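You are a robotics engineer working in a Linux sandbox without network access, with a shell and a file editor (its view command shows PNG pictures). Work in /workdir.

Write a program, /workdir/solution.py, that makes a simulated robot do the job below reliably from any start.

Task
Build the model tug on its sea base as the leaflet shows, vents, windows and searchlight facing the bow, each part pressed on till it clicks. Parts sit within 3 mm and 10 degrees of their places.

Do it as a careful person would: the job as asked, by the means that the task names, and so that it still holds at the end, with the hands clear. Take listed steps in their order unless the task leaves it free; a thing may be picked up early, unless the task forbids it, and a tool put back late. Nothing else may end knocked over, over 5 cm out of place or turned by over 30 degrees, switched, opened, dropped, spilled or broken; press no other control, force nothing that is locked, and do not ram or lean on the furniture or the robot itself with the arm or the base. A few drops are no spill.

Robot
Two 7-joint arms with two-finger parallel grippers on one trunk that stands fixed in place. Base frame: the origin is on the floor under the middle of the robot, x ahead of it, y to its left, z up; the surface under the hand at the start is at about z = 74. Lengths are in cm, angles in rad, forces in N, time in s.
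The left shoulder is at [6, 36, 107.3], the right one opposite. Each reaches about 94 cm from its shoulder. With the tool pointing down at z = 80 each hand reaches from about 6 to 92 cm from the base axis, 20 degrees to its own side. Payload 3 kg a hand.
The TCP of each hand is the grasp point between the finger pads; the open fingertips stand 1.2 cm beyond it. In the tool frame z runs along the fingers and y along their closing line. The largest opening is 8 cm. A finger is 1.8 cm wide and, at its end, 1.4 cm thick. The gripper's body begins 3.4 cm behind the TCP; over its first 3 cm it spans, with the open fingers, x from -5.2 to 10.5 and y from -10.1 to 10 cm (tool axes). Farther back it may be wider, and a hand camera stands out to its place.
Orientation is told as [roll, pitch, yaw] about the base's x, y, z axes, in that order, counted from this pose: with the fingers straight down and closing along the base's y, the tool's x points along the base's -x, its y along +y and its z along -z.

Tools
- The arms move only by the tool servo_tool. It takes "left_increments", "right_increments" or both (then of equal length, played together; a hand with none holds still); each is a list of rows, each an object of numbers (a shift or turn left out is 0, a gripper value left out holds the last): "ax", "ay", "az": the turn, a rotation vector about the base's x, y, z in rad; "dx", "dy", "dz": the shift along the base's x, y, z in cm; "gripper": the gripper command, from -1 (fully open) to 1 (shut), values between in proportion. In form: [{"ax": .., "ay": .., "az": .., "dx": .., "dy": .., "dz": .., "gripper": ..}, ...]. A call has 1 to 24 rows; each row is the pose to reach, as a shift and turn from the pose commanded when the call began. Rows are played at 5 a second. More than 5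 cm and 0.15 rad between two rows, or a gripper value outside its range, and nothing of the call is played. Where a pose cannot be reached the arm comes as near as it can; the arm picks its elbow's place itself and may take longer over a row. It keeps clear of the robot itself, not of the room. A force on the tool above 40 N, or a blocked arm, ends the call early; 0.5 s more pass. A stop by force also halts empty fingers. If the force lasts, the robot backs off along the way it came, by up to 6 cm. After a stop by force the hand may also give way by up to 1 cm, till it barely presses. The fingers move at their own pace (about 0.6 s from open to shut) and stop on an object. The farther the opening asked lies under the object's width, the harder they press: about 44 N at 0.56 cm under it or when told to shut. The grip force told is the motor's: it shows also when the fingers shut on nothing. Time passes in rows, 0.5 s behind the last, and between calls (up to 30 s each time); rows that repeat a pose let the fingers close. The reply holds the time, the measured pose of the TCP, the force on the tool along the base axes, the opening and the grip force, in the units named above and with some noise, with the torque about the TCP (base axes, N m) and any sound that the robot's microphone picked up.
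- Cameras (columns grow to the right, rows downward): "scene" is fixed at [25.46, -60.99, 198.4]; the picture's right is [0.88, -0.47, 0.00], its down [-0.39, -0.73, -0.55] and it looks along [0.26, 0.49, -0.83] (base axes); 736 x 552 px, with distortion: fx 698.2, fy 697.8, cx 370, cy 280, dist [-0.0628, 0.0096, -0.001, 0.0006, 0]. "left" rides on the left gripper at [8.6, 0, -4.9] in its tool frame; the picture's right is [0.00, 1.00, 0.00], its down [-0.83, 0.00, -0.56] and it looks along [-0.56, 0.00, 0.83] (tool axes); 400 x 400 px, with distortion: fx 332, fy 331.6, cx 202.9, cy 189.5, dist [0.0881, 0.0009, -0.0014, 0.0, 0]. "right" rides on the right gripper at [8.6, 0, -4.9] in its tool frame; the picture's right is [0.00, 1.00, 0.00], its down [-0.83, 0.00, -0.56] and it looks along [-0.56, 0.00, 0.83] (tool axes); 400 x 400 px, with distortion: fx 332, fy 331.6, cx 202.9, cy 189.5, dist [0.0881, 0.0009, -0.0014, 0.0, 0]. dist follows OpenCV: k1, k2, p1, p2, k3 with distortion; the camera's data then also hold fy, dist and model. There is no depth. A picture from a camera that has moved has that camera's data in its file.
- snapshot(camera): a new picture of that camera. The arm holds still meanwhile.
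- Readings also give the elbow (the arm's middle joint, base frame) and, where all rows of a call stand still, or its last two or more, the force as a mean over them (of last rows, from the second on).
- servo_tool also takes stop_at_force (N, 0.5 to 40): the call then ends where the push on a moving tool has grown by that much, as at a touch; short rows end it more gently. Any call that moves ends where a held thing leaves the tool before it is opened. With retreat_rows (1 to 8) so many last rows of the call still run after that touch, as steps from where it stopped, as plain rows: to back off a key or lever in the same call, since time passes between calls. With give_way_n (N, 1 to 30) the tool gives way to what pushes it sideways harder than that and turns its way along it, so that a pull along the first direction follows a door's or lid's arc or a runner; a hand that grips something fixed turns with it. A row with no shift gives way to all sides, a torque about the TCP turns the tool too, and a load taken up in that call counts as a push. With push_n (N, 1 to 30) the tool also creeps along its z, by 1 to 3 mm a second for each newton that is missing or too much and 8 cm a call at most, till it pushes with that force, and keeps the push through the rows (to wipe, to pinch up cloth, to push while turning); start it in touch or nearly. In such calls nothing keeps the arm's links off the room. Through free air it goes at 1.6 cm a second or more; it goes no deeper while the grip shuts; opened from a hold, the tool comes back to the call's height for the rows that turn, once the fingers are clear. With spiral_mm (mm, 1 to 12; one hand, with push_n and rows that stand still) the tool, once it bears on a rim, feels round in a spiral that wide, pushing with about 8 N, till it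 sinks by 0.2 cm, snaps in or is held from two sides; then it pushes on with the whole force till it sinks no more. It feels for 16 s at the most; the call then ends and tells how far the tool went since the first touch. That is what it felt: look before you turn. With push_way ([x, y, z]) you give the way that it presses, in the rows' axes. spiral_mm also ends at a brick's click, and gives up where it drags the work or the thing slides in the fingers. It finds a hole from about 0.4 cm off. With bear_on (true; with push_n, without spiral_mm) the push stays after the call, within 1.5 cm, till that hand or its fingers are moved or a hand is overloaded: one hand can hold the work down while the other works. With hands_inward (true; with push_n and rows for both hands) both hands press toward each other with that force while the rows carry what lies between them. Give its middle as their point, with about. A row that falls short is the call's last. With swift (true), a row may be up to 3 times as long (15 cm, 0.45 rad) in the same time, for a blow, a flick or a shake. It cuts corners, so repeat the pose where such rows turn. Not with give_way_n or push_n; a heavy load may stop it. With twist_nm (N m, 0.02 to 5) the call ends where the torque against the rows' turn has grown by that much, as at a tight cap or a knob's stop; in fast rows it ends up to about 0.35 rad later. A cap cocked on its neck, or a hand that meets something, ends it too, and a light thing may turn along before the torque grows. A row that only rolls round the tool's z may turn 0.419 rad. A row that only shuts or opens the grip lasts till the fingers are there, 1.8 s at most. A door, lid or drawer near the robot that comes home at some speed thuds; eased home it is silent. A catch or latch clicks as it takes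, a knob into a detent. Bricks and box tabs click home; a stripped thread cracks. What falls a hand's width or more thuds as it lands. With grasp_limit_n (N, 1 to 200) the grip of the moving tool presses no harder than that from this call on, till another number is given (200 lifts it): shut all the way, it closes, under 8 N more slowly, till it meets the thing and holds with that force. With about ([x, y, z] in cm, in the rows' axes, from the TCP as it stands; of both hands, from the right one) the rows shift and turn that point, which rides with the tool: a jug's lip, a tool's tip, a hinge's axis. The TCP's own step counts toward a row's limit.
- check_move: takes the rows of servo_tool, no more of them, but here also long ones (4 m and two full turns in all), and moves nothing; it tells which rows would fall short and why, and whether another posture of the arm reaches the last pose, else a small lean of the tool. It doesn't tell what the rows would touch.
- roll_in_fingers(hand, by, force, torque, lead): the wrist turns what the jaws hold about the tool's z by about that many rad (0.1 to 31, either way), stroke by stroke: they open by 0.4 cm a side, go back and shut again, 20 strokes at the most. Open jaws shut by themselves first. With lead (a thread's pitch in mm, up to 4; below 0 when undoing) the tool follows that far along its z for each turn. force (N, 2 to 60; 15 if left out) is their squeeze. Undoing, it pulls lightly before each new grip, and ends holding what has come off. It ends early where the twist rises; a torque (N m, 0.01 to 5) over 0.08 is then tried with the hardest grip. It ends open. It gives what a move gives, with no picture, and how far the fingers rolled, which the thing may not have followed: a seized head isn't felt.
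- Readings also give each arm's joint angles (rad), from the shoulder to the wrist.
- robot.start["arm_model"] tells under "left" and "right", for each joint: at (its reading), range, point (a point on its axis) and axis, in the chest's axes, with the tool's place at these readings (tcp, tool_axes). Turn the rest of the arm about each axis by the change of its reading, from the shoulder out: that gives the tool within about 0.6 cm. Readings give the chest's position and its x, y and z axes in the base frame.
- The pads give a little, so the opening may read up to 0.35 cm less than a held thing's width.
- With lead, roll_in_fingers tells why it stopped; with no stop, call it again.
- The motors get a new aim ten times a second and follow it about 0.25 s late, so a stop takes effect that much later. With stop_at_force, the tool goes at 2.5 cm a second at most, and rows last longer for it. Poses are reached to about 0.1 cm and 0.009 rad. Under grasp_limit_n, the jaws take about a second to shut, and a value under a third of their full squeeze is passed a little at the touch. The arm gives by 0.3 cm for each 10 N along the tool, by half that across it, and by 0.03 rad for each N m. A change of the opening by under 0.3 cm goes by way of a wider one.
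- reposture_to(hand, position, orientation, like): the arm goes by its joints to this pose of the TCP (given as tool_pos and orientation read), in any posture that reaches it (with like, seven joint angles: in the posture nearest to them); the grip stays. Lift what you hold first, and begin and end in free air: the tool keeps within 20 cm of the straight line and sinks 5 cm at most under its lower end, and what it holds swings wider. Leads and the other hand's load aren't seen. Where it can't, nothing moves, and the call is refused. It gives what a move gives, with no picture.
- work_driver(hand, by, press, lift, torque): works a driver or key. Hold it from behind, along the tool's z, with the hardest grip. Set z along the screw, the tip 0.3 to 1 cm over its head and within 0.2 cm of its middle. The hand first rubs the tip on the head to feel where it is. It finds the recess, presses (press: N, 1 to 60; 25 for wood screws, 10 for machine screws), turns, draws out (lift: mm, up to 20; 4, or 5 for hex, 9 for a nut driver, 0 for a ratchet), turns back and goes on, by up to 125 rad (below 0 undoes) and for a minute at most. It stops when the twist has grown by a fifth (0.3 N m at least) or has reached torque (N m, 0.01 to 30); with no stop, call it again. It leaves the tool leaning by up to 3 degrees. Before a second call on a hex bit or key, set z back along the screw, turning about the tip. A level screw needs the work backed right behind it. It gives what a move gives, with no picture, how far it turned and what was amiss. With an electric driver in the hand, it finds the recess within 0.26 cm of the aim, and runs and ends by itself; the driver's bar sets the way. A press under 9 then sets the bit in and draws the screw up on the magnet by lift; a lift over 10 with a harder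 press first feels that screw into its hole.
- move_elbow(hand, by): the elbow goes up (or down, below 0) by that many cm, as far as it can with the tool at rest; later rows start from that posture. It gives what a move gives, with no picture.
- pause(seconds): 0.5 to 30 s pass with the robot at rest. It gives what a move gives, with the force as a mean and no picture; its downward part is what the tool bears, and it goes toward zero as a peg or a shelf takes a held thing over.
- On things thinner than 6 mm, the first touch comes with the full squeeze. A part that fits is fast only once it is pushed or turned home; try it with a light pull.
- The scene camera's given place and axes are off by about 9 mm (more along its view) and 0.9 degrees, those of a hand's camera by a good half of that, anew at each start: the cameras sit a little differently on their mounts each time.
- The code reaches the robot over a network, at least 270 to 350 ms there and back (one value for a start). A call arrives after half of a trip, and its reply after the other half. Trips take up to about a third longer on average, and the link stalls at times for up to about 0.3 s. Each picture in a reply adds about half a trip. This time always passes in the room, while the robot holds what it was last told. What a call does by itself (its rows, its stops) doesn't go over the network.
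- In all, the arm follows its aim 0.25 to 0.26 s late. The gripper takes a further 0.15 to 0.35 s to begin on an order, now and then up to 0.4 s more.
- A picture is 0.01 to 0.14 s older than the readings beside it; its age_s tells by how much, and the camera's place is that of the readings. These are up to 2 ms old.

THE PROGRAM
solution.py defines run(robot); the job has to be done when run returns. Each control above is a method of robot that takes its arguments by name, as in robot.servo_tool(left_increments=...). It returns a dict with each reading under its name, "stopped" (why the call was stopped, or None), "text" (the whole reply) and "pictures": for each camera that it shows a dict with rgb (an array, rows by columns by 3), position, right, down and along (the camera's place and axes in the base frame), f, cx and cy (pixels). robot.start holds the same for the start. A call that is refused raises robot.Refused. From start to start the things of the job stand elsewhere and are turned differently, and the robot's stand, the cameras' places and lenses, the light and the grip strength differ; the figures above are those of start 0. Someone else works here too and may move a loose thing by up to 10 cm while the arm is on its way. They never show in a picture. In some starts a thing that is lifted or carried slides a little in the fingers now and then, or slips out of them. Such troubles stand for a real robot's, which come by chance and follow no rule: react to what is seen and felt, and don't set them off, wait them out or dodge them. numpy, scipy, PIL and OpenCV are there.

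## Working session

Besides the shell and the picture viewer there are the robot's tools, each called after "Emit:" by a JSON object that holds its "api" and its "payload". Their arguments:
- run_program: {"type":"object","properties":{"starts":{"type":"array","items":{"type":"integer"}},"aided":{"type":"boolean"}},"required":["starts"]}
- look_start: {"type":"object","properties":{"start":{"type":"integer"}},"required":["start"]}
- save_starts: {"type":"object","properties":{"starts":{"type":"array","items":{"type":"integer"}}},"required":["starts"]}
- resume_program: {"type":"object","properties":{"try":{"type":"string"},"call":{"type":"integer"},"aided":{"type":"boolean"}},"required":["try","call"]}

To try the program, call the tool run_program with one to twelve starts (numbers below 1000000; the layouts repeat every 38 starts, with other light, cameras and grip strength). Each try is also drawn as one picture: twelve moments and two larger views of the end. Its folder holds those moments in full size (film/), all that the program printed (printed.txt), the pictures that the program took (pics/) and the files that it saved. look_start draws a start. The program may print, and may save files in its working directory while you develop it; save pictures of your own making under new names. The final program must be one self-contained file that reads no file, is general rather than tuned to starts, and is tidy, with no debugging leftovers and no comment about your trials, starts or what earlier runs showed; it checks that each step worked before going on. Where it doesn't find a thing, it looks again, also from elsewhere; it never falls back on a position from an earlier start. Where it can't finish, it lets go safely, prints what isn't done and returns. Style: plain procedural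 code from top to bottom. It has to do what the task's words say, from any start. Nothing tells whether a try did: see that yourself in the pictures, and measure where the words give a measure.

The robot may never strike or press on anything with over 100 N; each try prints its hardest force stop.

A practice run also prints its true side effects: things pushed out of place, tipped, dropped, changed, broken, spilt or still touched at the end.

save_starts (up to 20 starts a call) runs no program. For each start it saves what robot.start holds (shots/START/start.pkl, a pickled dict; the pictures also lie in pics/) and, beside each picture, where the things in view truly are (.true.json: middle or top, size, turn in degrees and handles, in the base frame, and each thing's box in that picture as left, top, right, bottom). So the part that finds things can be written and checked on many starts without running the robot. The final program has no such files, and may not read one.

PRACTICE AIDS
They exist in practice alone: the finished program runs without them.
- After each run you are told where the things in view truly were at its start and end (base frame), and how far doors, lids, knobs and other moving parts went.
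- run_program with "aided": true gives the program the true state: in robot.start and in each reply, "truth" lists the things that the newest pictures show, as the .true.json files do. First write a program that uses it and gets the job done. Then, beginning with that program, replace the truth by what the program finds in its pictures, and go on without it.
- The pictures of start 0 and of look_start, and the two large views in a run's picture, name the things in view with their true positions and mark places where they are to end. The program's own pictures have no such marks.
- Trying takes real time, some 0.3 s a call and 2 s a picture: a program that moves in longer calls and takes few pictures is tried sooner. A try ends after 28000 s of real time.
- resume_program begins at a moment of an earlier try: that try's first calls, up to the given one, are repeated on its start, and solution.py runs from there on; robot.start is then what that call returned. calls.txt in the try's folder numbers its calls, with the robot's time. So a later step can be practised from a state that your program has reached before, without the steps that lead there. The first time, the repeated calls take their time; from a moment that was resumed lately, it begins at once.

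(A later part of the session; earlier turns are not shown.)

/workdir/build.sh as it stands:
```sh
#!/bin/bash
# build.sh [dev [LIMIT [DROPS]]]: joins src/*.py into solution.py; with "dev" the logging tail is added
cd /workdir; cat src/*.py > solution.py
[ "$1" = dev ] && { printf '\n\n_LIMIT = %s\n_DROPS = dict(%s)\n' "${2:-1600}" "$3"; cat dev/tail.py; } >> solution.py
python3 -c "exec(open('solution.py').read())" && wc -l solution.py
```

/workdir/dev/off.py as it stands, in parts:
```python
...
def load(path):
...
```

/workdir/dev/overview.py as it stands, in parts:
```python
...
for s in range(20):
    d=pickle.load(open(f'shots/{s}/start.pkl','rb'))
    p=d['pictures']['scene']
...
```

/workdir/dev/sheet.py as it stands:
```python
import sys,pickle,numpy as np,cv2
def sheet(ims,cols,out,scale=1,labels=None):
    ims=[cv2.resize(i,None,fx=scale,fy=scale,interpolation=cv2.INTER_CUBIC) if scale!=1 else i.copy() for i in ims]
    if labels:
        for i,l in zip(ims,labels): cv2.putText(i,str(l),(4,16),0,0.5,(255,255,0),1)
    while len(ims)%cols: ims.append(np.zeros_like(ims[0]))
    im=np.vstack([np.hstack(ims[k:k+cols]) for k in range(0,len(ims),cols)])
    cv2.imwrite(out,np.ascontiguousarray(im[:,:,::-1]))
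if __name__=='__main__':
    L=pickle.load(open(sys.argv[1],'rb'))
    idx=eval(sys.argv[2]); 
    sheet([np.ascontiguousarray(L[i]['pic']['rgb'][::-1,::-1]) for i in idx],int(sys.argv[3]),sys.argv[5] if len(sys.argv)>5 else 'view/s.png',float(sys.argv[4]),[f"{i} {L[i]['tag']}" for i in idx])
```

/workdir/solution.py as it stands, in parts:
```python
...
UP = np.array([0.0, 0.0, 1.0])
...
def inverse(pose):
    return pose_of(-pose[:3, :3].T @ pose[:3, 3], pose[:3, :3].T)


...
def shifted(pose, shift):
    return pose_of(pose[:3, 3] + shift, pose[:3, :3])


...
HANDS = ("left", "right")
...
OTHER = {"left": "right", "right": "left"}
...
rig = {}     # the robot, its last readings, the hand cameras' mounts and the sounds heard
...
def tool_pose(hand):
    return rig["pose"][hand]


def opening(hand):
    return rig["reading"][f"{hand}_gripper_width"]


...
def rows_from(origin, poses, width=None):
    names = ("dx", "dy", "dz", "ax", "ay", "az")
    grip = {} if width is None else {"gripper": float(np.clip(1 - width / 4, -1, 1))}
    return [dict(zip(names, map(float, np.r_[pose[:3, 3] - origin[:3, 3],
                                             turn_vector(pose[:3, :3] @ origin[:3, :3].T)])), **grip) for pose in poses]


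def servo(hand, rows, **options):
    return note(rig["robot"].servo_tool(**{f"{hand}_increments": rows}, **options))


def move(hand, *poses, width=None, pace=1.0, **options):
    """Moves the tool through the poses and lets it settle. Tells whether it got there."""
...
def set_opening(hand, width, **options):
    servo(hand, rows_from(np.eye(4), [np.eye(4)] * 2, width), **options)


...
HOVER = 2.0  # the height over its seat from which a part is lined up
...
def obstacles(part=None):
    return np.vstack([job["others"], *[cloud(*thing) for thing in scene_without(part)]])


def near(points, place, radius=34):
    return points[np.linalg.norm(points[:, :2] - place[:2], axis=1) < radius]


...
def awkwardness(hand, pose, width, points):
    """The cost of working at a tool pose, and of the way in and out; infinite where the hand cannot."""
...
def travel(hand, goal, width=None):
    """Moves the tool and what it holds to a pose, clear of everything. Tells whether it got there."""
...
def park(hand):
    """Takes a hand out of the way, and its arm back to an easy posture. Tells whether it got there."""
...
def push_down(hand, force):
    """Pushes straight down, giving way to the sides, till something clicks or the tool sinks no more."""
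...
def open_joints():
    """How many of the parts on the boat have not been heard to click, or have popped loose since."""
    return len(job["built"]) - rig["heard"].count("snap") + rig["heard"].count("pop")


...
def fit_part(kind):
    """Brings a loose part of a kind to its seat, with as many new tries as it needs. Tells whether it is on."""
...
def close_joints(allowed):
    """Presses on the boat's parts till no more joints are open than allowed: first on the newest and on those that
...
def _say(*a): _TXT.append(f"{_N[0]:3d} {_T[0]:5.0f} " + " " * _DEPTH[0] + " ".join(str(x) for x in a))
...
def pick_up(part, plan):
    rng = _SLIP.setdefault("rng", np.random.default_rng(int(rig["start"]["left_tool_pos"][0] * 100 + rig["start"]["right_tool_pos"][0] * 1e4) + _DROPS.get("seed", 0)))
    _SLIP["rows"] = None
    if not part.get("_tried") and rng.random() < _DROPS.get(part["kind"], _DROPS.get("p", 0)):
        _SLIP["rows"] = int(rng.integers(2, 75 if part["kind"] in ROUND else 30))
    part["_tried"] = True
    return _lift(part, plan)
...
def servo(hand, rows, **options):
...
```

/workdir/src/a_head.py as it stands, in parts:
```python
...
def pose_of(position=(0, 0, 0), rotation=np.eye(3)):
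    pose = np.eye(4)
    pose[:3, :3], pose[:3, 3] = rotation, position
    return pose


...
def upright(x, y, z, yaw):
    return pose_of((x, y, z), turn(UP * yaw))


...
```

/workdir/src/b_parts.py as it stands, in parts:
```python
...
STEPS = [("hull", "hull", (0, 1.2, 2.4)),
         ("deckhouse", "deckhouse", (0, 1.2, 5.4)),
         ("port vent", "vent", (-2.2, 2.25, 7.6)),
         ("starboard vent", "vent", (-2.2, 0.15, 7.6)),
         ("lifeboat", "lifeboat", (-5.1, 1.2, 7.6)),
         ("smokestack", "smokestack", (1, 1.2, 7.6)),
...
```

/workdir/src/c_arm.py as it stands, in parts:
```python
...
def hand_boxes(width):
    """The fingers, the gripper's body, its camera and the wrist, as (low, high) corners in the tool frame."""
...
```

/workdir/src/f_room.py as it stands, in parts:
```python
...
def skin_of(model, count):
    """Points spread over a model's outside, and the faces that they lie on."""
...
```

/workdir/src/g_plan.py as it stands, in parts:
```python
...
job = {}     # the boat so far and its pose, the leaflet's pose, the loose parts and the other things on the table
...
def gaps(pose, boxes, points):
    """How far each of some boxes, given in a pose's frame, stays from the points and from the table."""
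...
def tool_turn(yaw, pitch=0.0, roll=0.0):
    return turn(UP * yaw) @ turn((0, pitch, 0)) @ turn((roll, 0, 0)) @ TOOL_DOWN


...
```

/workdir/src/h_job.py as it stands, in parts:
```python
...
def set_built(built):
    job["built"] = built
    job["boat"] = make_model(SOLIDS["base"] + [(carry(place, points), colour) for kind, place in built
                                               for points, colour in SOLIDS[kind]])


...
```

```bash
cd /workdir && cat > dev/t50.py <<'E'
exec(open('/workdir/dev/off.py').read())
set_built([(k,upright(*s,0)) for _,k,s in STEPS])
pts=np.vstack([job['boat']['corners'],skin_of(job['boat'],60000)[0]])+(0,0,74)
names='body1 body2 side bracket camera wrist'.split()
for deg in (0,180):
  for z in (0.3,0.5,0.8,1.0):
    for pd in (0,-5,-8,-11,-14):
        rot=tool_turn(np.radians(deg),np.radians(pd)*(1 if deg==0 else -1))
        tool=upright(5,1.2,81.6,0)@pose_of(np.array((0,0,z))-rot@(0,0,1.2),rot)
        g=gaps(tool,hand_boxes(5),pts)[0][6:]
        print(deg,z,pd,tool[:3,3].round(2),g.round(2)[:5])
E
OPENBLAS_NUM_THREADS=1 python3 dev/t50.py
```

```text
0 0.3 0 [ 5.   1.2 83.1] [ 0.06  0.62 -1.4   0.67  1.07]
0 0.3 -5 [ 4.9  1.2 83.1] [ 0.1   1.19 -0.88  0.25  0.49]
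0 0.3 -8 [ 4.83  1.2  83.09] [ 0.09  1.02 -0.54  0.01  0.14]
0 0.3 -11 [ 4.77  1.2  83.08] [-0.22  0.8  -0.22 -0.2  -0.14]
0 0.3 -14 [ 4.71  1.2  83.06] [-0.54  0.6   0.07 -0.4  -0.21]
0 0.5 0 [ 5.   1.2 83.3] [ 0.26  0.62 -1.2   0.87  1.27]
0 0.5 -5 [ 4.9  1.2 83.3] [ 0.3   1.17 -0.84  0.44  0.69]
0 0.5 -8 [ 4.83  1.2  83.29] [ 0.11  1.21 -0.55  0.21  0.34]
0 0.5 -11 [ 4.77  1.2  83.28] [-0.19  0.99 -0.22 -0.01  0.03]
0 0.5 -14 [ 4.71  1.2  83.26] [-0.49  0.79  0.09 -0.21 -0.15]
0 0.8 0 [ 5.   1.2 83.6] [ 0.56  0.62 -0.9   1.17  1.48]
0 0.8 -5 [ 4.9  1.2 83.6] [ 0.43  1.18 -0.54  0.74  0.99]
0 0.8 -8 [ 4.83  1.2  83.59] [ 0.16  1.47 -0.3   0.51  0.64]
0 0.8 -11 [ 4.77  1.2  83.58] [-0.13  1.29 -0.05  0.29  0.29]
0 0.8 -14 [ 4.71  1.2  83.56] [-0.42  1.08  0.22  0.08  0.  ]
0 1.0 0 [ 5.   1.2 83.8] [ 0.76  0.7  -0.7   1.37  1.48]
0 1.0 -5 [ 4.9  1.2 83.8] [ 0.45  1.17 -0.34  0.94  1.19]
0 1.0 -8 [ 4.83  1.2  83.79] [ 0.18  1.47 -0.11  0.7   0.83]
0 1.0 -11 [ 4.77  1.2  83.78] [-0.09  1.48  0.15  0.48  0.49]
0 1.0 -14 [ 4.71  1.2  83.76] [-0.37  1.28  0.42  0.28  0.17]
180 0.3 0 [ 5.   1.2 83.1] [ 0.06  0.62  0.27 -0.77  2.  ]
180 0.3 -5 [ 4.9  1.2 83.1] [ 0.1   1.19 -0.15 -0.64  1.61]
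180 0.3 -8 [ 4.83  1.2  83.09] [ 0.09  1.02 -0.39 -0.4   1.26]
180 0.3 -11 [ 4.77  1.2  83.08] [-0.22  0.8  -0.6  -0.14  0.93]
180 0.3 -14 [ 4.71  1.2  83.06] [-0.54  0.6  -0.8   0.14  0.61]
180 0.5 0 [ 5.   1.2 83.3] [ 0.26  0.62  0.47 -0.76  2.  ]
180 0.5 -5 [ 4.9  1.2 83.3] [ 0.3   1.17  0.04 -0.44  1.63]
180 0.5 -8 [ 4.83  1.2  83.29] [ 0.11  1.21 -0.19 -0.2   1.29]
180 0.5 -11 [ 4.77  1.2  83.28] [-0.19  0.99 -0.41  0.06  0.96]
180 0.5 -14 [ 4.71  1.2  83.26] [-0.49  0.79 -0.61  0.33  0.66]
180 0.8 0 [ 5.   1.2 83.6] [ 0.56  0.62  0.77 -0.5   2.  ]
180 0.8 -5 [ 4.9  1.2 83.6] [ 0.43  1.18  0.34 -0.14  1.65]
180 0.8 -8 [ 4.83  1.2  83.59] [0.16 1.47 0.11 0.1  1.33]
180 0.8 -11 [ 4.77  1.2  83.58] [-0.13  1.29 -0.11  0.35  1.02]
180 0.8 -14 [ 4.71  1.2  83.56] [-0.42  1.08 -0.32  0.62  0.73]
180 1.0 0 [ 5.   1.2 83.8] [ 0.76  0.7   0.97 -0.3   2.  ]
180 1.0 -5 [ 4.9  1.2 83.8] [0.45 1.17 0.54 0.06 1.67]
180 1.0 -8 [ 4.83  1.2  83.79] [0.18 1.47 0.3  0.29 1.36]
180 1.0 -11 [ 4.77  1.2  83.78] [-0.09  1.48  0.08  0.55  1.06]
180 1.0 -14 [ 4.71  1.2  83.76] [-0.37  1.28 -0.12  0.82  0.78]
```

```bash
cd /workdir && cat > dev/t51.py <<'E'
exec(open('/workdir/dev/off.py').read())
log,_=load('runs/039_start20/log.pkl')
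print([(n,v['tag']) for n,v in enumerate(log) if v['tag'] in('read_socket','line_up')]); print(log[0].keys())
ims=[cv2.resize(v['rgb'],None,fx=1.2,fy=1.2)[::-1,::-1] for v in log if v['tag']=='read_socket'][:1]+[cv2.resize(log[n]['rgb'],None,fx=1.2,fy=1.2)[::-1,::-1] for n in [n for n,v in enumerate(log) if v['tag']=='line_up'][1:4:2]]
cv2.imwrite('/tmp/h.png',np.hstack(ims)[...,::-1])
E
OPENBLAS_NUM_THREADS=1 python3 dev/t51.py
```

```text
[(37, 'line_up'), (38, 'line_up'), (42, 'line_up'), (43, 'line_up'), (46, 'line_up'), (49, 'line_up'), (52, 'line_up'), (55, 'read_socket'), (56, 'line_up'), (59, 'line_up'), (62, 'line_up'), (65, 'line_up'), (68, 'line_up'), (71, 'read_socket'), (72, 'line_up')]
dict_keys(['hand', 'rgb', 'frame', 'lens', 'width', 'dist', 'tool', 'tag', 'call', 'truth', 'state', 'q'])
```

View /tmp/h.png

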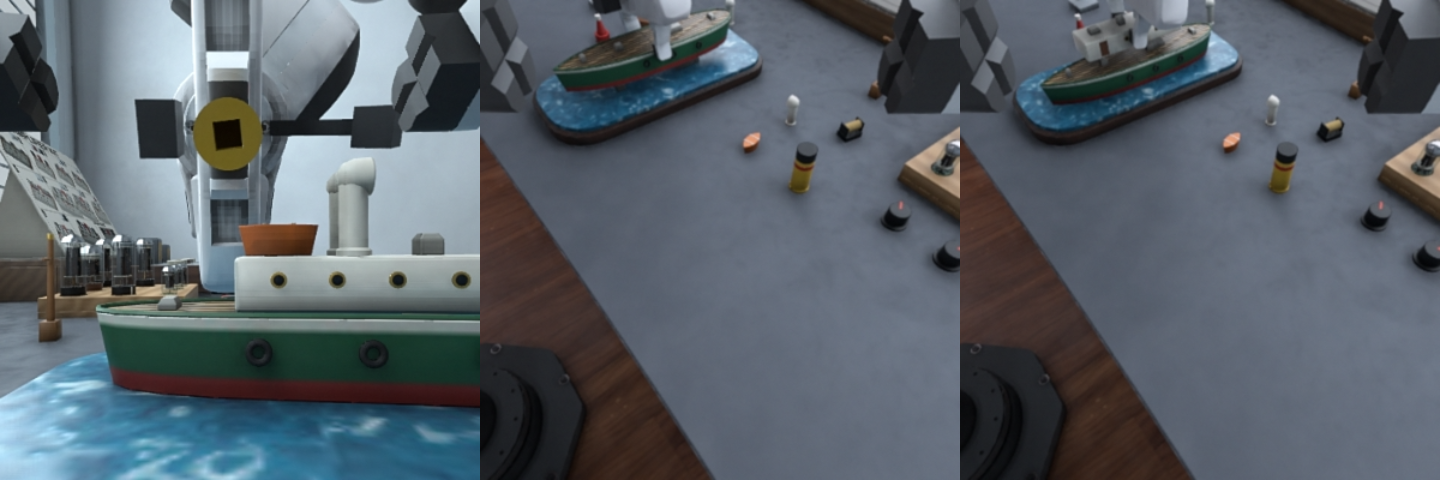

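```bash
cd /workdir && python3 - <<'E'
import pickle,glob
d={}
for s in range(28):
    try: d[s]=pickle.load(open(f'shots/{s}/start.pkl','rb'))['left_tool_pos'][:2]
    except Exception as e: pass
print(d)
open('dev/exp.py','w').write('''
_STARTS = %r
def _start_no():
    return min(_STARTS, key=lambda s: np.abs(np.subtract(_STARTS[s], rig["start"]["left_tool_pos"][:2])).sum())
_EDGE = {0: {"deckhouse": (3.0, 1)}, 1: {"deckhouse": (-3.0, 2)}, 2: {"deckhouse": (6.2, 0)}, 4: {"hull": (6.3, 5), "deckhouse": (2.0, 2)}, 6: {"hull": (-8.8, 6), "deckhouse": (3.4, 0)}, 9: {"hull": (7.0, 8), "deckhouse": (-8.6, 0)}}
_press_on = press_on
def press_on(hand, part, place):
    drop = _EDGE.get(_start_no(), {}).pop(part["kind"], None)
    if drop is None: return _press_on(hand, part, place)
    tool = shifted(job["base"] @ shifted(place, (0, drop[0], 0)), (HOVER + drop[1]) * UP) @ inverse(part["held"])
    park(OTHER[hand]); travel(hand, tool); set_opening(hand, part["width"] + 1); set_opening(hand, part["width"] + 1); set_opening(hand, 0)
    _say("DEV SLIP", part["kind"], drop); return False
def _phase(tag, fn, hand):
    n = len(rig["heard"]); fn(); r = rig["reading"]
    return f"{tag}{rig['heard'][n:] or ''} z{tool_pose(hand)[2, 3]:.2f} F{r[hand + '_wrist_force']} w{opening(hand)}"
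def _cycles():
    hand = job["hand"]; tool = _LAST["tool"]; rng = np.random.default_rng(1)
    for k in range(15):
        if open_joints() > 0: close_joints(0)
        if open_joints() > 0: return
        job["hand"] = hand
        if np.linalg.norm(tool_pose(hand)[:2, 3] - tool[:2, 3]) > 1: park(OTHER[hand]); travel(hand, shifted(tool, 3 * UP), 4.6)
        move(hand, shifted(tool, np.r_[rng.normal(0, 0.04, 2), 0]), pace=0.2, width=4.6)
        out = [_phase("shut", lambda: servo(hand, rows_from(np.eye(4), [np.eye(4)] * 6, 0), grasp_limit_n=200, give_way_n=1), hand)]
        out.append(_phase("push", lambda: servo(hand, [{}] * 8, push_n=3, push_way=[0, 0, -1], give_way_n=1), hand))
        if k %% 3 == 1: out.append(_phase("ease", lambda: servo(hand, rows_from(np.eye(4), [np.eye(4)] * 4, 0), grasp_limit_n=6, give_way_n=1), hand))
        if k %% 3 == 2: out.append(_phase("open", lambda: servo(hand, rows_from(np.eye(4), [np.eye(4)] * 5, 4.55), give_way_n=1), hand))
        else: out.append(_phase("open", lambda: set_opening(hand, 4.55), hand))
        _say("CYCLE", "ABC"[k %% 3], " | ".join(out))
    move(hand, shifted(tool_pose(hand), 3.5 * UP), pace=0.3)
    close_joints(0)
_LAST = {}
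_let_go = let_go
def let_go(hand, part):
    _LAST["tool"] = tool_pose(hand); _let_go(hand, part)
def _pinch(deg, z, lean):
    pose = job["base"] @ upright(5, 1.2, 7.6, 0)
    rot = tool_turn(np.radians(deg), np.radians(lean) * (1 if deg == 0 else -1)); tool = pose @ pose_of(np.array((0, 0, z)) - rot @ (0, 0, 1.2), rot)
    cost, hand = min((awkwardness(h, shifted(tool, 2.5 * UP), 5, near(obstacles(), pose[:3, 3])), h) for h in HANDS)
    job["hand"] = hand
    if cost == np.inf or not (park(OTHER[hand]) and travel(hand, shifted(tool, 4 * UP), 5)): _say("PINCH unreachable", deg, z, lean); return
    ok = move(hand, tool, pace=0.08, stop_at_force=2); short = tool_pose(hand)[2, 3] - tool[2, 3]
    out = [_phase("shut", lambda: servo(hand, rows_from(np.eye(4), [np.eye(4)] * 8, 0), grasp_limit_n=15, give_way_n=1), hand), _phase("push", lambda: push_down(hand, 3), hand), _phase("open", lambda: set_opening(hand, 5), hand)]
    move(hand, shifted(tool_pose(hand), 4 * UP), pace=0.3)
    _say("PINCH", hand[0], deg, z, lean, ok, f"short {short:.2f}", " | ".join(out))
def build():
    edge = _start_no() in _EDGE
    for _, kind, job["seat"] in STEPS[:2] if edge else STEPS[:9]:
        if kind in ("vent", "lifeboat"): continue
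        if not fit_part(kind): print("FAILED", kind); return
        close_joints(0)
        if kind == "wheelhouse": _cycles()
    if not edge:
        for args in ((180, 0.8, -8), (180, 0.5, 0), (180, 1.0, -7), (180, 0.55, -10), (0, 0.8, -14)): _pinch(*args)
''' % d)
E
./build.sh dev 1300 '' && cat dev/exp.py >> solution.py && python3 -c "exec(open('solution.py').read())"
```

```text
{0: [56.31, 23.66], 1: [40.89, 3.63], 2: [50.89, 24.23], 3: [63.32, 18.48], 4: [52.92, 15.99], 5: [56.8, 30.42], 6: [53.19, 17.43], 7: [57.03, 25.14], 8: [65.14, 23.65], 9: [44.36, 32.68], 10: [54.42, 26.15], 11: [47.37, 24.63], 12: [45.83, 27.65], 13: [66.3, 22.2], 14: [52.96, 35.31], 15: [52.75, 26.39], 16: [52.11, 32.63], 17: [54.99, 21.77], 18: [47.57, 25.97], 19: [57.31, 27.59]}
1994 solution.py
```

Emit:
{"api": "run_program", "payload": {"starts": [0,1,2,4,6,9,3,5,10,11,13,19], "aided": true}}

```text
start 0: the program ran to its end; ended at 1308 s after 461 calls; force stops 0; side effects: none; picture: runs/040_start0/film.png
truly, at the start (base frame, cm): model sea base middle [59.3, 6.7, 75.6], turned -13.0 degrees; model hull middle [82.4, 12.9, 76.0], turned -93.0 degrees; deckhouse middle [70.9, 30.2, 75.5], turned -115.0 degrees; wheelhouse middle [52.8, 26.0, 75.5], turned 103.0 degrees; wheelhouse roof middle [58.8, 38.4, 75.1], turned -99.0 degrees; cowl vent middle [83.3, -20.6, 75.9], turned 55.0 degrees; cowl vent middle [42.4, -17.0, 75.9], turned -164.0 degrees; model smokestack middle [88.4, -25.1, 76.9], turned -112.0 degrees; lifeboat middle [75.5, -17.0, 74.6], turned -104.0 degrees; model winch middle [66.3, -15.8, 75.0], turned 32.0 degrees; model mast middle [71.3, -10.1, 78.8], turned -147.0 degrees; model buoy middle [90.8, 40.2, 75.9], turned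 -47.0 degrees; pointer knob middle [61.2, -35.0, 75.0], turned -55.0 degrees; small green-based valve middle [69.1, -34.1, 77.5], turned -110.0 degrees; pointer knob middle [61.2, -41.6, 75.0], turned -115.0 degrees; small green-based valve middle [69.1, -40.5, 77.5], turned -60.0 degrees
truly, at the end (base frame, cm): model sea base middle [59.3, 6.8, 75.6], turned -13.0 degrees; model hull middle [59.6, 7.9, 78.4], turned -13.0 degrees; deckhouse middle [63.7, 16.3, 75.8], turned -14.0 degrees; wheelhouse middle [52.8, 26.0, 75.5], turned 103.0 degrees; wheelhouse roof middle [58.8, 38.4, 75.1], turned -99.0 degrees; cowl vent middle [83.3, -20.6, 75.9], turned 55.0 degrees; cowl vent middle [42.4, -17.0, 75.9], turned -164.0 degrees; model smokestack middle [88.4, -25.1, 76.9], turned -112.0 degrees; lifeboat middle [75.5, -17.0, 74.6], turned -104.0 degrees; model winch middle [66.3, -15.8, 75.0], turned 32.0 degrees; model mast middle [71.3, -10.1, 78.8], turned -147.0 degrees; model buoy middle [90.8, 40.2, 75.9], turned -47.0 degrees; pilot lens middle [61.2, -47.8, 75.1], turned 90.0 degrees; pointer knob middle [61.2, -41.6, 75.0], turned -115.0 degrees; red speaker capsule middle [53.8, 55.0, 74.8], turned -90.0 degrees; baffle ring middle [64.0, 56.0, 74.8], turned -90.0 degrees
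CRASH
heard 1 snap 0 pop

start 1: the program ran to its end; ended at 455 s after 181 calls; force stops 0; side effects: none; picture: runs/040_start1/film.png
truly, at the start (base frame, cm): model sea base middle [49.2, -11.6, 75.6], turned -89.0 degrees; model hull middle [77.0, -5.6, 76.0], turned -93.0 degrees; deckhouse middle [49.4, 15.5, 75.5], turned -42.0 degrees; wheelhouse middle [70.0, -5.1, 75.5], turned -87.0 degrees; wheelhouse roof middle [63.7, 5.7, 75.1], turned 79.0 degrees; cowl vent middle [71.9, -41.6, 75.9], turned 99.0 degrees; cowl vent middle [60.7, -23.2, 75.9], turned 66.0 degrees; model smokestack middle [61.6, -39.0, 76.9], turned -169.0 degrees; lifeboat middle [79.3, -31.9, 74.6], turned -75.0 degrees; model winch middle [75.6, -24.8, 75.0], turned -165.0 degrees; model mast middle [61.9, -10.7, 78.8], turned -45.0 degrees; model buoy middle [64.0, 26.7, 75.9], turned -98.0 degrees; pointer knob middle [56.2, -50.0, 75.0], turned -55.0 degrees; small green-based valve middle [64.1, -49.1, 77.5], turned -110.0 degrees; black-based power valve middle [70.1, -49.1, 79.6], turned -125.0 degrees; pointer knob middle [56.2, -56.6, 75.0], turned -115.0 degrees
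truly, at the end (base frame, cm): model sea base middle [49.2, -11.5, 75.6], turned -89.0 degrees; model hull middle [50.4, -11.5, 78.4], turned -89.0 degrees; deckhouse middle [50.4, -11.5, 81.0], turned -89.0 degrees; wheelhouse middle [70.0, -5.1, 75.5], turned -87.0 degrees; wheelhouse roof middle [63.7, 5.7, 75.1], turned 79.0 degrees; cowl vent middle [71.9, -41.6, 75.9], turned 99.0 degrees; cowl vent middle [60.7, -23.2, 75.9], turned 66.0 degrees; model smokestack middle [61.6, -39.0, 76.9], turned -169.0 degrees; lifeboat middle [79.3, -31.9, 74.6], turned -75.0 degrees; model winch middle [75.6, -24.8, 75.0], turned -165.0 degrees; model mast middle [61.9, -10.7, 78.8], turned -45.0 degrees; model buoy middle [64.0, 26.7, 75.9], turned -98.0 degrees; red speaker capsule middle [48.8, 40.0, 74.8], turned -90.0 degrees; radio module middle [48.5, 48.5, 74.6], turned -110.0 degrees; headband cushion middle [47.9, 60.0, 75.3], turned -84.0 degrees; pointer knob middle [56.2, -50.0, 75.0], turned -55.0 degrees
Not done: port vent, starboard vent, lifeboat, smokestack, wheelhouse, roof, mast, winch, buoy
heard 3 snap 1 pop

start 2: the program ran to its end; ended at 935 s after 344 calls; force stops 0; side effects: none; picture: runs/040_start2/film.png
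truly, at the start (base frame, cm): model sea base middle [62.2, -2.0, 75.6], turned -90.0 degrees; model hull middle [76.3, 4.1, 76.0], turned -79.0 degrees; deckhouse middle [62.9, 26.2, 75.5], turned -101.0 degrees; wheelhouse middle [51.2, 28.4, 75.5], turned 118.0 degrees; wheelhouse roof middle [47.1, -7.0, 75.1], turned -138.0 degrees; cowl vent middle [68.3, -35.3, 75.9], turned 99.0 degrees; cowl vent middle [52.2, -13.1, 75.9], turned -91.0 degrees; model smokestack middle [77.8, -22.9, 76.9], turned 17.0 degrees; lifeboat middle [73.5, -35.5, 74.6], turned 173.0 degrees; model winch middle [75.8, -13.2, 75.0], turned -25.0 degrees; model mast middle [47.2, -36.8, 78.8], turned -73.0 degrees; model buoy middle [81.5, 27.8, 75.9], turned 0.0 degrees; small green-based valve middle [64.1, -44.1, 77.5], turned -110.0 degrees; black-based power valve middle [70.1, -44.1, 79.6], turned -125.0 degrees; red speaker capsule middle [48.8, 45.0, 74.8], turned -90.0 degrees; pointer knob middle [56.2, -45.0, 75.0], turned -55.0 degrees
truly, at the end (base frame, cm): model sea base middle [62.2, -2.0, 75.6], turned -90.0 degrees; model hull middle [63.4, -2.0, 78.4], turned -90.0 degrees; deckhouse middle [63.4, -2.0, 81.0], turned -90.0 degrees; wheelhouse middle [51.2, 28.4, 75.5], turned 118.0 degrees; wheelhouse roof middle [47.1, -7.0, 75.1], turned -138.0 degrees; cowl vent middle [68.3, -35.3, 75.9], turned 99.0 degrees; cowl vent middle [52.2, -13.1, 75.9], turned -91.0 degrees; model smokestack middle [77.8, -22.9, 76.9], turned 17.0 degrees; lifeboat middle [73.5, -35.5, 74.6], turned 173.0 degrees; model winch middle [75.8, -13.2, 75.0], turned -25.0 degrees; model mast middle [47.2, -36.8, 78.8], turned -73.0 degrees; model buoy middle [81.5, 27.8, 75.9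], turned 0.0 degrees; red speaker capsule middle [48.8, 45.0, 74.8], turned -90.0 degrees; radio module middle [48.5, 53.5, 74.6], turned -110.0 degrees; pointer knob middle [56.2, -45.0, 75.0], turned -55.0 degrees; pointer knob middle [56.2, -51.6, 75.0], turned -115.0 degrees
Not done: port vent, starboard vent, lifeboat, smokestack, wheelhouse, roof, mast, winch, buoy
heard 2 snap 0 pop

start 4: the program ran to its end; ended at 1300 s after 466 calls; force stops 0; side effects: wj tug hull is still touched; picture: runs/040_start4/film.png
truly, at the start (base frame, cm): model sea base middle [53.9, -1.5, 75.6], turned -60.0 degrees; model hull middle [76.3, -2.8, 76.0], turned -90.0 degrees; deckhouse middle [63.2, 22.3, 75.5], turned -167.0 degrees; wheelhouse middle [45.9, 23.0, 75.5], turned -142.0 degrees; wheelhouse roof middle [54.3, 31.3, 75.1], turned 58.0 degrees; cowl vent middle [48.4, -30.6, 75.9], turned -16.0 degrees; cowl vent middle [59.7, -31.0, 75.9], turned 37.0 degrees; model smokestack middle [68.0, -24.0, 76.9], turned 97.0 degrees; lifeboat middle [55.9, -24.2, 74.6], turned 116.0 degrees; model winch middle [76.7, -28.1, 75.0], turned 146.0 degrees; model mast middle [91.5, -24.1, 78.8], turned 138.0 degrees; model buoy middle [80.9, 25.0, 75.9], turned 80.0 degrees; small green-based valve middle [64.1, -39.1, 77.5], turned -110.0 degrees; pointer knob middle [56.2, -40.0, 75.0], turned -55.0 degrees; black-based power valve middle [70.1, -39.1, 79.6], turned -125.0 degrees; small green-based valve middle [64.1, -45.5, 77.5], turned -60.0 degrees
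truly, at the end (base frame, cm): model sea base middle [53.9, -1.5, 75.6], turned -60.0 degrees; model hull middle [70.4, 10.9, 77.0], turned 60.0 degrees; deckhouse middle [63.2, 22.3, 75.5], turned -167.0 degrees; wheelhouse middle [45.9, 23.0, 75.5], turned -142.0 degrees; wheelhouse roof middle [54.3, 31.3, 75.1], turned 58.0 degrees; cowl vent middle [48.4, -30.6, 75.9], turned -16.0 degrees; cowl vent middle [59.7, -31.0, 75.9], turned 37.0 degrees; model smokestack middle [68.0, -24.0, 76.9], turned 97.0 degrees; lifeboat middle [55.9, -24.2, 74.6], turned 116.0 degrees; model winch middle [76.7, -28.1, 75.0], turned 146.0 degrees; model mast middle [91.5, -24.1, 78.8], turned 138.0 degrees; model buoy middle [80.9, 25.0, 75.9], turned 80.0 degrees; model leaflet middle [93.4, 3.0, 91.3], turned -90.0 degrees; pointer knob middle [56.2, -46.6, 75.0], turned -115.0 degrees; pointer knob middle [56.2, -40.0, 75.0], turned -55.0 degrees; pilot lens middle [56.2, -52.8, 75.1], turned 90.0 degrees
CRASH
heard 0 snap 0 pop

start 6: the program ran to its end; ended at 1303 s after 449 calls; force stops 2, the hardest at 40 N; side effects: none; picture: runs/040_start6/film.png
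truly, at the start (base frame, cm): model sea base middle [49.5, 3.8, 75.6], turned 147.0 degrees; model hull middle [74.8, 9.9, 76.0], turned -92.0 degrees; deckhouse middle [61.3, 30.4, 75.5], turned -173.0 degrees; wheelhouse middle [65.2, 23.3, 75.5], turned 170.0 degrees; wheelhouse roof middle [47.0, 27.2, 75.1], turned -38.0 degrees; cowl vent middle [72.3, -30.4, 75.9], turned -55.0 degrees; cowl vent middle [62.6, -17.7, 75.9], turned 18.0 degrees; model smokestack middle [57.1, -17.4, 76.9], turned 119.0 degrees; lifeboat middle [45.6, -24.1, 74.6], turned -108.0 degrees; model winch middle [77.0, -12.4, 75.0], turned -176.0 degrees; model mast middle [60.7, -22.8, 78.8], turned -133.0 degrees; model buoy middle [82.1, 29.1, 75.9], turned 98.0 degrees; black-based power valve middle [70.1, -39.1, 79.6], turned -125.0 degrees; small green-based valve middle [64.1, -39.1, 77.5], turned -110.0 degrees; black-based power valve middle [76.5, -39.1, 79.6], turned -65.0 degrees; pointer knob middle [56.2, -40.0, 75.0], turned -55.0 degrees
truly, at the end (base frame, cm): model sea base middle [49.5, 3.8, 75.6], turned 147.0 degrees; model hull middle [72.8, 13.3, 76.7], turned 90.0 degrees; deckhouse middle [61.3, 30.4, 75.5], turned -173.0 degrees; wheelhouse middle [65.6, 24.1, 75.5], turned 160.0 degrees; wheelhouse roof middle [47.1, 29.0, 75.1], turned -41.0 degrees; cowl vent middle [72.3, -30.4, 75.9], turned -55.0 degrees; cowl vent middle [62.6, -17.7, 75.9], turned 18.0 degrees; model smokestack middle [57.1, -17.4, 76.9], turned 119.0 degrees; lifeboat middle [45.6, -24.1, 74.6], turned -108.0 degrees; model winch middle [77.0, -12.4, 75.0], turned -176.0 degrees; model mast middle [60.7, -22.8, 78.8], turned -133.0 degrees; model buoy middle [82.1, 29.1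, 75.9], turned 98.0 degrees; model leaflet middle [93.4, 3.0, 91.3], turned -90.0 degrees; pointer knob middle [56.2, -46.6, 75.0], turned -115.0 degrees; pointer knob middle [56.2, -40.0, 75.0], turned -55.0 degrees; pilot lens middle [56.2, -52.8, 75.1], turned 90.0 degrees
CRASH
heard 0 snap 0 pop

start 9: the program ran to its end; ended at 1309 s after 441 calls; force stops 0; side effects: none; picture: runs/040_start9/film.png
truly, at the start (base frame, cm): model sea base middle [61.8, 9.2, 75.6], turned -90.0 degrees; model hull middle [76.5, 1.7, 76.0], turned -80.0 degrees; deckhouse middle [64.3, 39.5, 75.5], turned -110.0 degrees; wheelhouse middle [47.7, 34.0, 75.5], turned 158.0 degrees; wheelhouse roof middle [46.0, 23.7, 75.1], turned -77.0 degrees; cowl vent middle [47.6, 8.0, 75.9], turned 95.0 degrees; cowl vent middle [43.0, 0.7, 75.9], turned -3.0 degrees; model smokestack middle [54.2, -10.8, 76.9], turned -75.0 degrees; lifeboat middle [49.8, 11.5, 74.6], turned -166.0 degrees; model winch middle [67.6, -14.9, 75.0], turned -112.0 degrees; model mast middle [79.9, -25.2, 78.8], turned -133.0 degrees; model buoy middle [79.0, 30.5, 75.9], turned 123.0 degrees; black-based power valve middle [70.1, -34.1, 79.6], turned -125.0 degrees; red speaker capsule middle [48.8, 55.0, 74.8], turned -90.0 degrees; black-based power valve middle [76.5, -34.1, 79.6], turned -65.0 degrees; baffle ring middle [59.0, 56.0, 74.8], turned -90.0 degrees
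truly, at the end (base frame, cm): model sea base middle [61.8, 9.2, 75.6], turned -90.0 degrees; model hull middle [63.0, 9.2, 78.4], turned -91.0 degrees; deckhouse middle [62.0, 37.2, 75.8], turned -30.0 degrees; wheelhouse middle [47.7, 34.0, 75.5], turned 158.0 degrees; cowl vent middle [47.6, 8.0, 75.9], turned 96.0 degrees; cowl vent middle [43.0, 0.7, 75.9], turned -3.0 degrees; model smokestack middle [54.2, -10.8, 76.9], turned -75.0 degrees; lifeboat middle [48.5, 11.8, 74.6], turned -156.0 degrees; model winch middle [67.6, -14.9, 75.0], turned -112.0 degrees; model mast middle [79.9, -25.2, 78.8], turned -133.0 degrees; model buoy middle [79.0, 30.5, 75.9], turned 123.0 degrees; baffle ring middle [59.0, 56.0, 74.8], turned -90.0 degrees; red speaker capsule middle [48.8, 55.0, 74.8], turned -90.0 degrees; ear pad middle [71.5, 56.5, 75.3], turned -90.0 degrees; radio module middle [48.5, 63.5, 74.6], turned -110.0 degrees; pointer knob middle [56.2, -41.6, 75.0], turned -115.0 degrees
CRASH
heard 1 snap 0 pop

start 3: the program ran to its end; ended at 1129 s after 454 calls; force stops 0; side effects: none; picture: runs/040_start3/film.png
truly, at the start (base frame, cm): model sea base middle [66.9, -9.1, 75.6], turned -87.0 degrees; model hull middle [80.1, -14.1, 76.0], turned -90.0 degrees; deckhouse middle [84.7, 21.4, 75.5], turned -45.0 degrees; wheelhouse middle [53.8, 24.2, 75.5], turned 48.0 degrees; wheelhouse roof middle [53.0, -12.5, 75.1], turned 105.0 degrees; cowl vent middle [50.4, -5.0, 75.9], turned 163.0 degrees; cowl vent middle [54.2, -18.8, 75.9], turned 87.0 degrees; model smokestack middle [50.8, -36.0, 76.9], turned -127.0 degrees; lifeboat middle [88.8, -39.1, 74.6], turned -172.0 degrees; model winch middle [69.1, -40.9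, 75.0], turned -77.0 degrees; model mast middle [59.6, -42.4, 78.8], turned -38.0 degrees; model buoy middle [77.9, 7.1, 75.9], turned -93.0 degrees; baffle ring middle [64.0, 36.0, 74.8], turned -90.0 degrees; red speaker capsule middle [53.8, 35.0, 74.8], turned -90.0 degrees; small green-based valve middle [69.1, -54.1, 77.5], turned -110.0 degrees; pointer knob middle [61.2, -55.0, 75.0], turned -55.0 degrees
truly, at the end (base frame, cm): model sea base middle [66.8, -9.1, 75.6], turned -87.0 degrees; model hull middle [68.0, -9.0, 78.4], turned -86.0 degrees; deckhouse middle [58.8, -10.5, 77.7], turned -87.0 degrees; wheelhouse middle [57.0, -15.6, 76.8], turned -87.0 degrees; wheelhouse roof middle [49.9, -13.5, 75.1], turned 102.0 degrees; cowl vent middle [50.4, -5.0, 75.9], turned 163.0 degrees; cowl vent middle [54.2, -18.8, 75.9], turned 87.0 degrees; model smokestack middle [55.6, -11.6, 76.2], turned -88.0 degrees; lifeboat middle [88.8, -39.1, 74.6], turned -172.0 degrees; model winch middle [69.1, -40.9, 75.0], turned -77.0 degrees; model mast middle [59.6, -42.4, 78.8], turned -38.0 degrees; model buoy middle [77.9, 7.1, 75.9], turned -93.0 degrees; red speaker capsule middle [53.8, 35.0, 74.8], turned -90.0 degrees; pointer knob middle [61.2, -55.0, 75.0], turned -55.0 degrees; small green-based valve middle [69.1, -54.1, 77.5], turned -110.0 degrees; bare headphone frame middle [70.1, 55.0, 75.3], turned -90.0 degrees
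FAILED roof
Not done: port vent, starboard vent, lifeboat, wheelhouse, roof, mast, winch, buoy
heard 5 snap 2 pop

start 5: the program ran to its end; ended at 830 s after 343 calls; force stops 0; side effects: none; picture: runs/040_start5/film.png
truly, at the start (base frame, cm): model sea base middle [55.3, 3.5, 75.6], turned 5.0 degrees; model hull middle [78.5, 4.1, 76.0], turned 98.0 degrees; deckhouse middle [81.2, 34.1, 75.5], turned -70.0 degrees; wheelhouse middle [55.1, 28.4, 75.5], turned 78.0 degrees; wheelhouse roof middle [67.4, 28.2, 75.1], turned 117.0 degrees; cowl vent middle [74.8, -24.9, 75.9], turned -32.0 degrees; cowl vent middle [66.3, -10.0, 75.9], turned -69.0 degrees; model smokestack middle [64.3, -16.8, 76.9], turned -9.0 degrees; lifeboat middle [66.6, 17.6, 74.6], turned 100.0 degrees; model winch middle [81.4, -21.3, 75.0], turned -145.0 degrees; model mast middle [86.3, -24.7, 78.8], turned 152.0 degrees; model buoy middle [73.9, 29.4, 75.9], turned 130.0 degrees; pointer knob middle [61.2, -35.0, 75.0], turned -55.0 degrees; small green-based valve middle [69.1, -34.1, 77.5], turned -110.0 degrees; pointer knob middle [61.2, -41.6, 75.0], turned -115.0 degrees; black-based power valve middle [75.1, -34.1, 79.6], turned -125.0 degrees
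truly, at the end (base frame, cm): model sea base middle [55.4, 3.5, 75.6], turned 5.0 degrees; model hull middle [55.2, 4.7, 78.3], turned 5.0 degrees; deckhouse middle [55.2, 4.7, 81.0], turned 5.0 degrees; wheelhouse middle [60.2, 5.2, 83.2], turned 5.0 degrees; wheelhouse roof middle [60.2, 5.2, 85.4], turned 5.0 degrees; cowl vent middle [74.8, -24.9, 75.9], turned -32.0 degrees; cowl vent middle [66.3, -10.0, 75.9], turned -69.0 degrees; model smokestack middle [56.2, 4.8, 84.5], turned 4.0 degrees; model winch middle [81.4, -21.3, 75.0], turned -145.0 degrees; model mast middle [64.3, 5.6, 84.3], turned -175.0 degrees; model buoy middle [73.9, 29.4, 75.9], turned 130.0 degrees; pointer knob middle [61.2, -41.6, 75.0], turned -115.0 degrees; pilot lens middle [61.2, -47.8, 75.1], turned 90.0 degrees; pointer knob middle [61.2, -35.0, 75.0], turned -55.0 degrees; small green-based valve middle [69.1, -46.9, 77.5], turned -85.0 degrees; small green-based valve middle [69.1, -40.5, 77.5], turned -60.0 degrees
Not done: port vent, starboard vent, lifeboat, winch, buoy
heard 10 snap 6 pop

start 10: the program ran to its end; ended at 1037 s after 420 calls; force stops 0; side effects: none; picture: runs/040_start10/film.png
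truly, at the start (base frame, cm): model sea base middle [62.2, 3.0, 75.6], turned -87.0 degrees; model hull middle [75.3, 0.3, 76.0], turned -87.0 degrees; deckhouse middle [61.1, 30.0, 75.5], turned -170.0 degrees; wheelhouse middle [58.1, 37.4, 75.5], turned -140.0 degrees; wheelhouse roof middle [73.5, 29.6, 75.1], turned 135.0 degrees; cowl vent middle [45.0, 8.0, 75.9], turned 2.0 degrees; cowl vent middle [84.4, -24.3, 75.9], turned 128.0 degrees; model smokestack middle [79.1, -27.6, 76.9], turned 61.0 degrees; lifeboat middle [50.9, 1.4, 74.6], turned 87.0 degrees; model winch middle [58.0, -23.9, 75.0], turned -148.0 degrees; model mast middle [63.2, -33.3, 78.8], turned -78.0 degrees; model buoy middle [58.8, 22.9, 75.9], turned 90.0 degrees; small green-based valve middle [64.1, -39.1, 77.5], turned -110.0 degrees; black-based power valve middle [70.1, -39.1, 79.6], turned -125.0 degrees; pointer knob middle [56.2, -40.0, 75.0], turned -55.0 degrees; small green-based valve middle [64.1, -45.5, 77.5], turned -60.0 degrees
truly, at the end (base frame, cm): model sea base middle [62.0, 2.9, 75.6], turned -87.0 degrees; model hull middle [63.2, 3.0, 78.3], turned -87.0 degrees; deckhouse middle [63.2, 3.0, 81.0], turned -87.0 degrees; wheelhouse middle [63.4, -2.0, 83.2], turned -87.0 degrees; wheelhouse roof middle [63.4, -2.0, 85.4], turned -87.0 degrees; cowl vent middle [84.4, -24.3, 75.9], turned 128.0 degrees; model smokestack middle [63.3, 2.0, 84.5], turned 3.0 degrees; lifeboat middle [50.9, 1.4, 74.6], turned 87.0 degrees; model winch middle [58.0, -23.9, 75.0], turned -148.0 degrees; model mast middle [63.6, -6.1, 84.3], turned 93.0 degrees; model buoy middle [58.8, 22.9, 75.9], turned 90.0 degrees; red speaker capsule middle [48.8, 50.0, 74.8],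 turned -90.0 degrees; pointer knob middle [56.2, -46.6, 75.0], turned -115.0 degrees; pointer knob middle [56.2, -40.0, 75.0], turned -55.0 degrees; radio module middle [48.5, 58.5, 74.6], turned -110.0 degrees; pilot lens middle [56.2, -52.8, 75.1], turned 90.0 degrees
Not done: port vent, starboard vent, lifeboat, winch, buoy
heard 15 snap 11 pop

start 11: the program ran to its end; ended at 1302 s after 509 calls; force stops 0; side effects: none; picture: runs/040_start11/film.png
truly, at the start (base frame, cm): model sea base middle [62.2, 3.0, 75.6], turned -90.0 degrees; model hull middle [77.2, 3.5, 76.0], turned 92.0 degrees; deckhouse middle [72.7, 28.6, 75.5], turned -15.0 degrees; wheelhouse middle [47.2, 12.7, 75.5], turned -38.0 degrees; wheelhouse roof middle [49.6, 27.2, 75.1], turned 46.0 degrees; cowl vent middle [66.5, -33.2, 75.9], turned 147.0 degrees; cowl vent middle [48.6, 7.7, 75.9], turned 135.0 degrees; model smokestack middle [78.8, -13.3, 76.9], turned 119.0 degrees; lifeboat middle [49.5, -5.9, 74.6], turned -24.0 degrees; model winch middle [61.7, -18.3, 75.0], turned 103.0 degrees; model mast middle [57.4, -24.4, 78.8], turned 33.0 degrees; model buoy middle [56.6, 25.0, 75.9], turned -73.0 degrees; black-based power valve middle [70.1, -39.1, 79.6], turned -125.0 degrees; small green-based valve middle [64.1, -39.1, 77.5], turned -110.0 degrees; black-based power valve middle [76.5, -39.1, 79.6], turned -65.0 degrees; pointer knob middle [56.2, -40.0, 75.0], turned -55.0 degrees
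truly, at the end (base frame, cm): model sea base middle [62.2, 3.1, 75.6], turned -90.0 degrees; model hull middle [63.4, 3.1, 78.4], turned -90.0 degrees; deckhouse middle [50.2, 2.9, 75.8], turned -81.0 degrees; wheelhouse middle [48.8, -2.4, 75.7], turned -81.0 degrees; wheelhouse roof middle [63.4, -6.0, 80.3], turned 88.0 degrees; cowl vent middle [66.5, -33.2, 75.9], turned 147.0 degrees; cowl vent middle [44.0, 7.3, 74.7], turned -39.0 degrees; model smokestack middle [46.9, 1.3, 75.7], turned 99.0 degrees; lifeboat middle [48.3, -8.6, 74.6], turned 11.0 degrees; model winch middle [61.7, -18.3, 75.0], turned 103.0 degrees; model mast middle [48.5, -22.2, 78.8], turned 0.0 degrees; model buoy middle [56.6, 25.0, 75.9], turned -73.0 degrees; pointer knob middle [56.2, -40.0, 75.0], turned -55.0 degrees; red speaker capsule middle [48.8, 50.0, 74.8], turned -90.0 degrees; small green-based valve middle [64.1, -39.1, 77.5], turned -110.0 degrees; radio module middle [48.5, 58.5, 74.6], turned -110.0 degrees
CRASH
heard 7 snap 4 pop

start 13: the program ran to its end; ended at 1201 s after 487 calls; force stops 0; side effects: none; picture: runs/040_start13/film.png
truly, at the start (base frame, cm): model sea base middle [54.7, 5.3, 75.6], turned -164.0 degrees; model hull middle [77.5, 3.0, 76.0], turned -88.0 degrees; deckhouse middle [57.6, 34.8, 75.5], turned -28.0 degrees; wheelhouse middle [75.9, 23.5, 75.5], turned -23.0 degrees; wheelhouse roof middle [51.2, 22.4, 75.1], turned 30.0 degrees; cowl vent middle [58.3, -25.5, 75.9], turned -170.0 degrees; cowl vent middle [69.0, -19.1, 75.9], turned 14.0 degrees; model smokestack middle [54.0, -14.6, 76.9], turned -29.0 degrees; lifeboat middle [69.8, -9.7, 74.6], turned 84.0 degrees; model winch middle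 [56.7, -21.2, 75.0], turned 60.0 degrees; model mast middle [80.1, -25.3, 78.8], turned 85.0 degrees; model buoy middle [86.5, 32.4, 75.9], turned 111.0 degrees; black-based power valve middle [70.1, -39.1, 79.6], turned -125.0 degrees; small green-based valve middle [64.1, -39.1, 77.5], turned -110.0 degrees; black-based power valve middle [76.5, -39.1, 79.6], turned -65.0 degrees; model leaflet middle [94.0, 2.4, 91.3], turned -90.0 degrees
truly, at the end (base frame, cm): model sea base middle [54.6, 5.3, 75.6], turned -164.0 degrees; model hull middle [54.9, 4.2, 78.4], turned -164.0 degrees; deckhouse middle [54.7, -4.1, 77.2], turned -168.0 degrees; wheelhouse middle [50.2, -7.2, 76.9], turned -168.0 degrees; wheelhouse roof middle [41.8, 15.7, 75.9], turned 173.0 degrees; cowl vent middle [58.3, -25.5, 75.9], turned -170.0 degrees; cowl vent middle [69.0, -19.1, 75.9], turned 14.0 degrees; model smokestack middle [54.3, -7.6, 76.1], turned -168.0 degrees; lifeboat middle [69.8, -9.7, 74.6], turned 84.0 degrees; model winch middle [56.7, -21.2, 75.0], turned 60.0 degrees; model mast middle [46.2, 1.6, 84.3], turned -163.0 degrees; model buoy middle [86.5, 32.4, 75.9], turned 111.0 degrees; red speaker capsule middle [48.8, 50.0, 74.8], turned -90.0 degrees; pointer knob middle [56.2, -46.6, 75.0], turned -115.0 degrees; radio module middle [48.5, 58.5, 74.6], turned -110.0 degrees; pointer knob middle [56.2, -40.0, 75.0], turned -55.0 degrees
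Not done: port vent, starboard vent, lifeboat, wheelhouse, roof, winch, buoy
heard 10 snap 6 pop

start 19: the program ran to its end; ended at 1045 s after 406 calls; force stops 0; side effects: none; picture: runs/040_start19/film.png
truly, at the start (base frame, cm): model sea base middle [56.8, 7.4, 75.6], turned -171.0 degrees; model hull middle [81.4, 1.1, 76.0], turned -87.0 degrees; deckhouse middle [71.1, 37.5, 75.5], turned 63.0 degrees; wheelhouse middle [62.2, 24.5, 75.5], turned 162.0 degrees; wheelhouse roof middle [47.5, 35.0, 75.1], turned -7.0 degrees; cowl vent middle [65.7, -10.5, 75.9], turned 143.0 degrees; cowl vent middle [85.0, -26.9, 75.9], turned 114.0 degrees; model smokestack middle [81.0, -23.9, 76.9], turned -180.0 degrees; lifeboat middle [59.0, -7.4, 74.6], turned -41.0 degrees; model winch middle [71.7, -20.8, 75.0], turned -117.0 degrees; model mast middle [47.9, -19.5, 78.8], turned 38.0 degrees; model buoy middle [79.4, 22.5, 75.9], turned 62.0 degrees; pointer knob middle [61.2, -40.0, 75.0], turned -55.0 degrees; small green-based valve middle [69.1, -39.1, 77.5], turned -110.0 degrees; red speaker capsule middle [53.8, 50.0, 74.8], turned -90.0 degrees; pointer knob middle [61.2, -46.6, 75.0], turned -115.0 degrees
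truly, at the end (base frame, cm): model sea base middle [56.7, 7.4, 75.6], turned -171.0 degrees; model hull middle [56.9, 6.2, 78.4], turned -171.0 degrees; deckhouse middle [56.9, 6.2, 81.0], turned -171.0 degrees; wheelhouse middle [52.0, 5.4, 83.2], turned -171.0 degrees; wheelhouse roof middle [52.0, 5.4, 85.4], turned -171.0 degrees; cowl vent middle [65.7, -10.5, 75.9], turned 143.0 degrees; cowl vent middle [85.0, -26.9, 75.9], turned 114.0 degrees; model smokestack middle [55.9, 6.1, 84.6], turned 9.0 degrees; lifeboat middle [59.0, -7.4, 74.6], turned -41.0 degrees; model winch middle [71.7, -20.8, 75.0], turned -117.0 degrees; model mast middle [47.9, 4.8, 84.3], turned 9.0 degrees; radio module middle [53.5, 58.5, 74.6], turned -110.0 degrees; pointer knob middle [61.2, -46.6, 75.0], turned -115.0 degrees; pointer knob middle [61.2, -40.0, 75.0], turned -55.0 degrees; pilot lens middle [61.2, -52.8, 75.1], turned 90.0 degrees; baffle ring middle [64.0, 51.0, 74.8], turned -90.0 degrees
Not done: port vent, starboard vent, lifeboat, winch, buoy
heard 9 snap 4 pop
```

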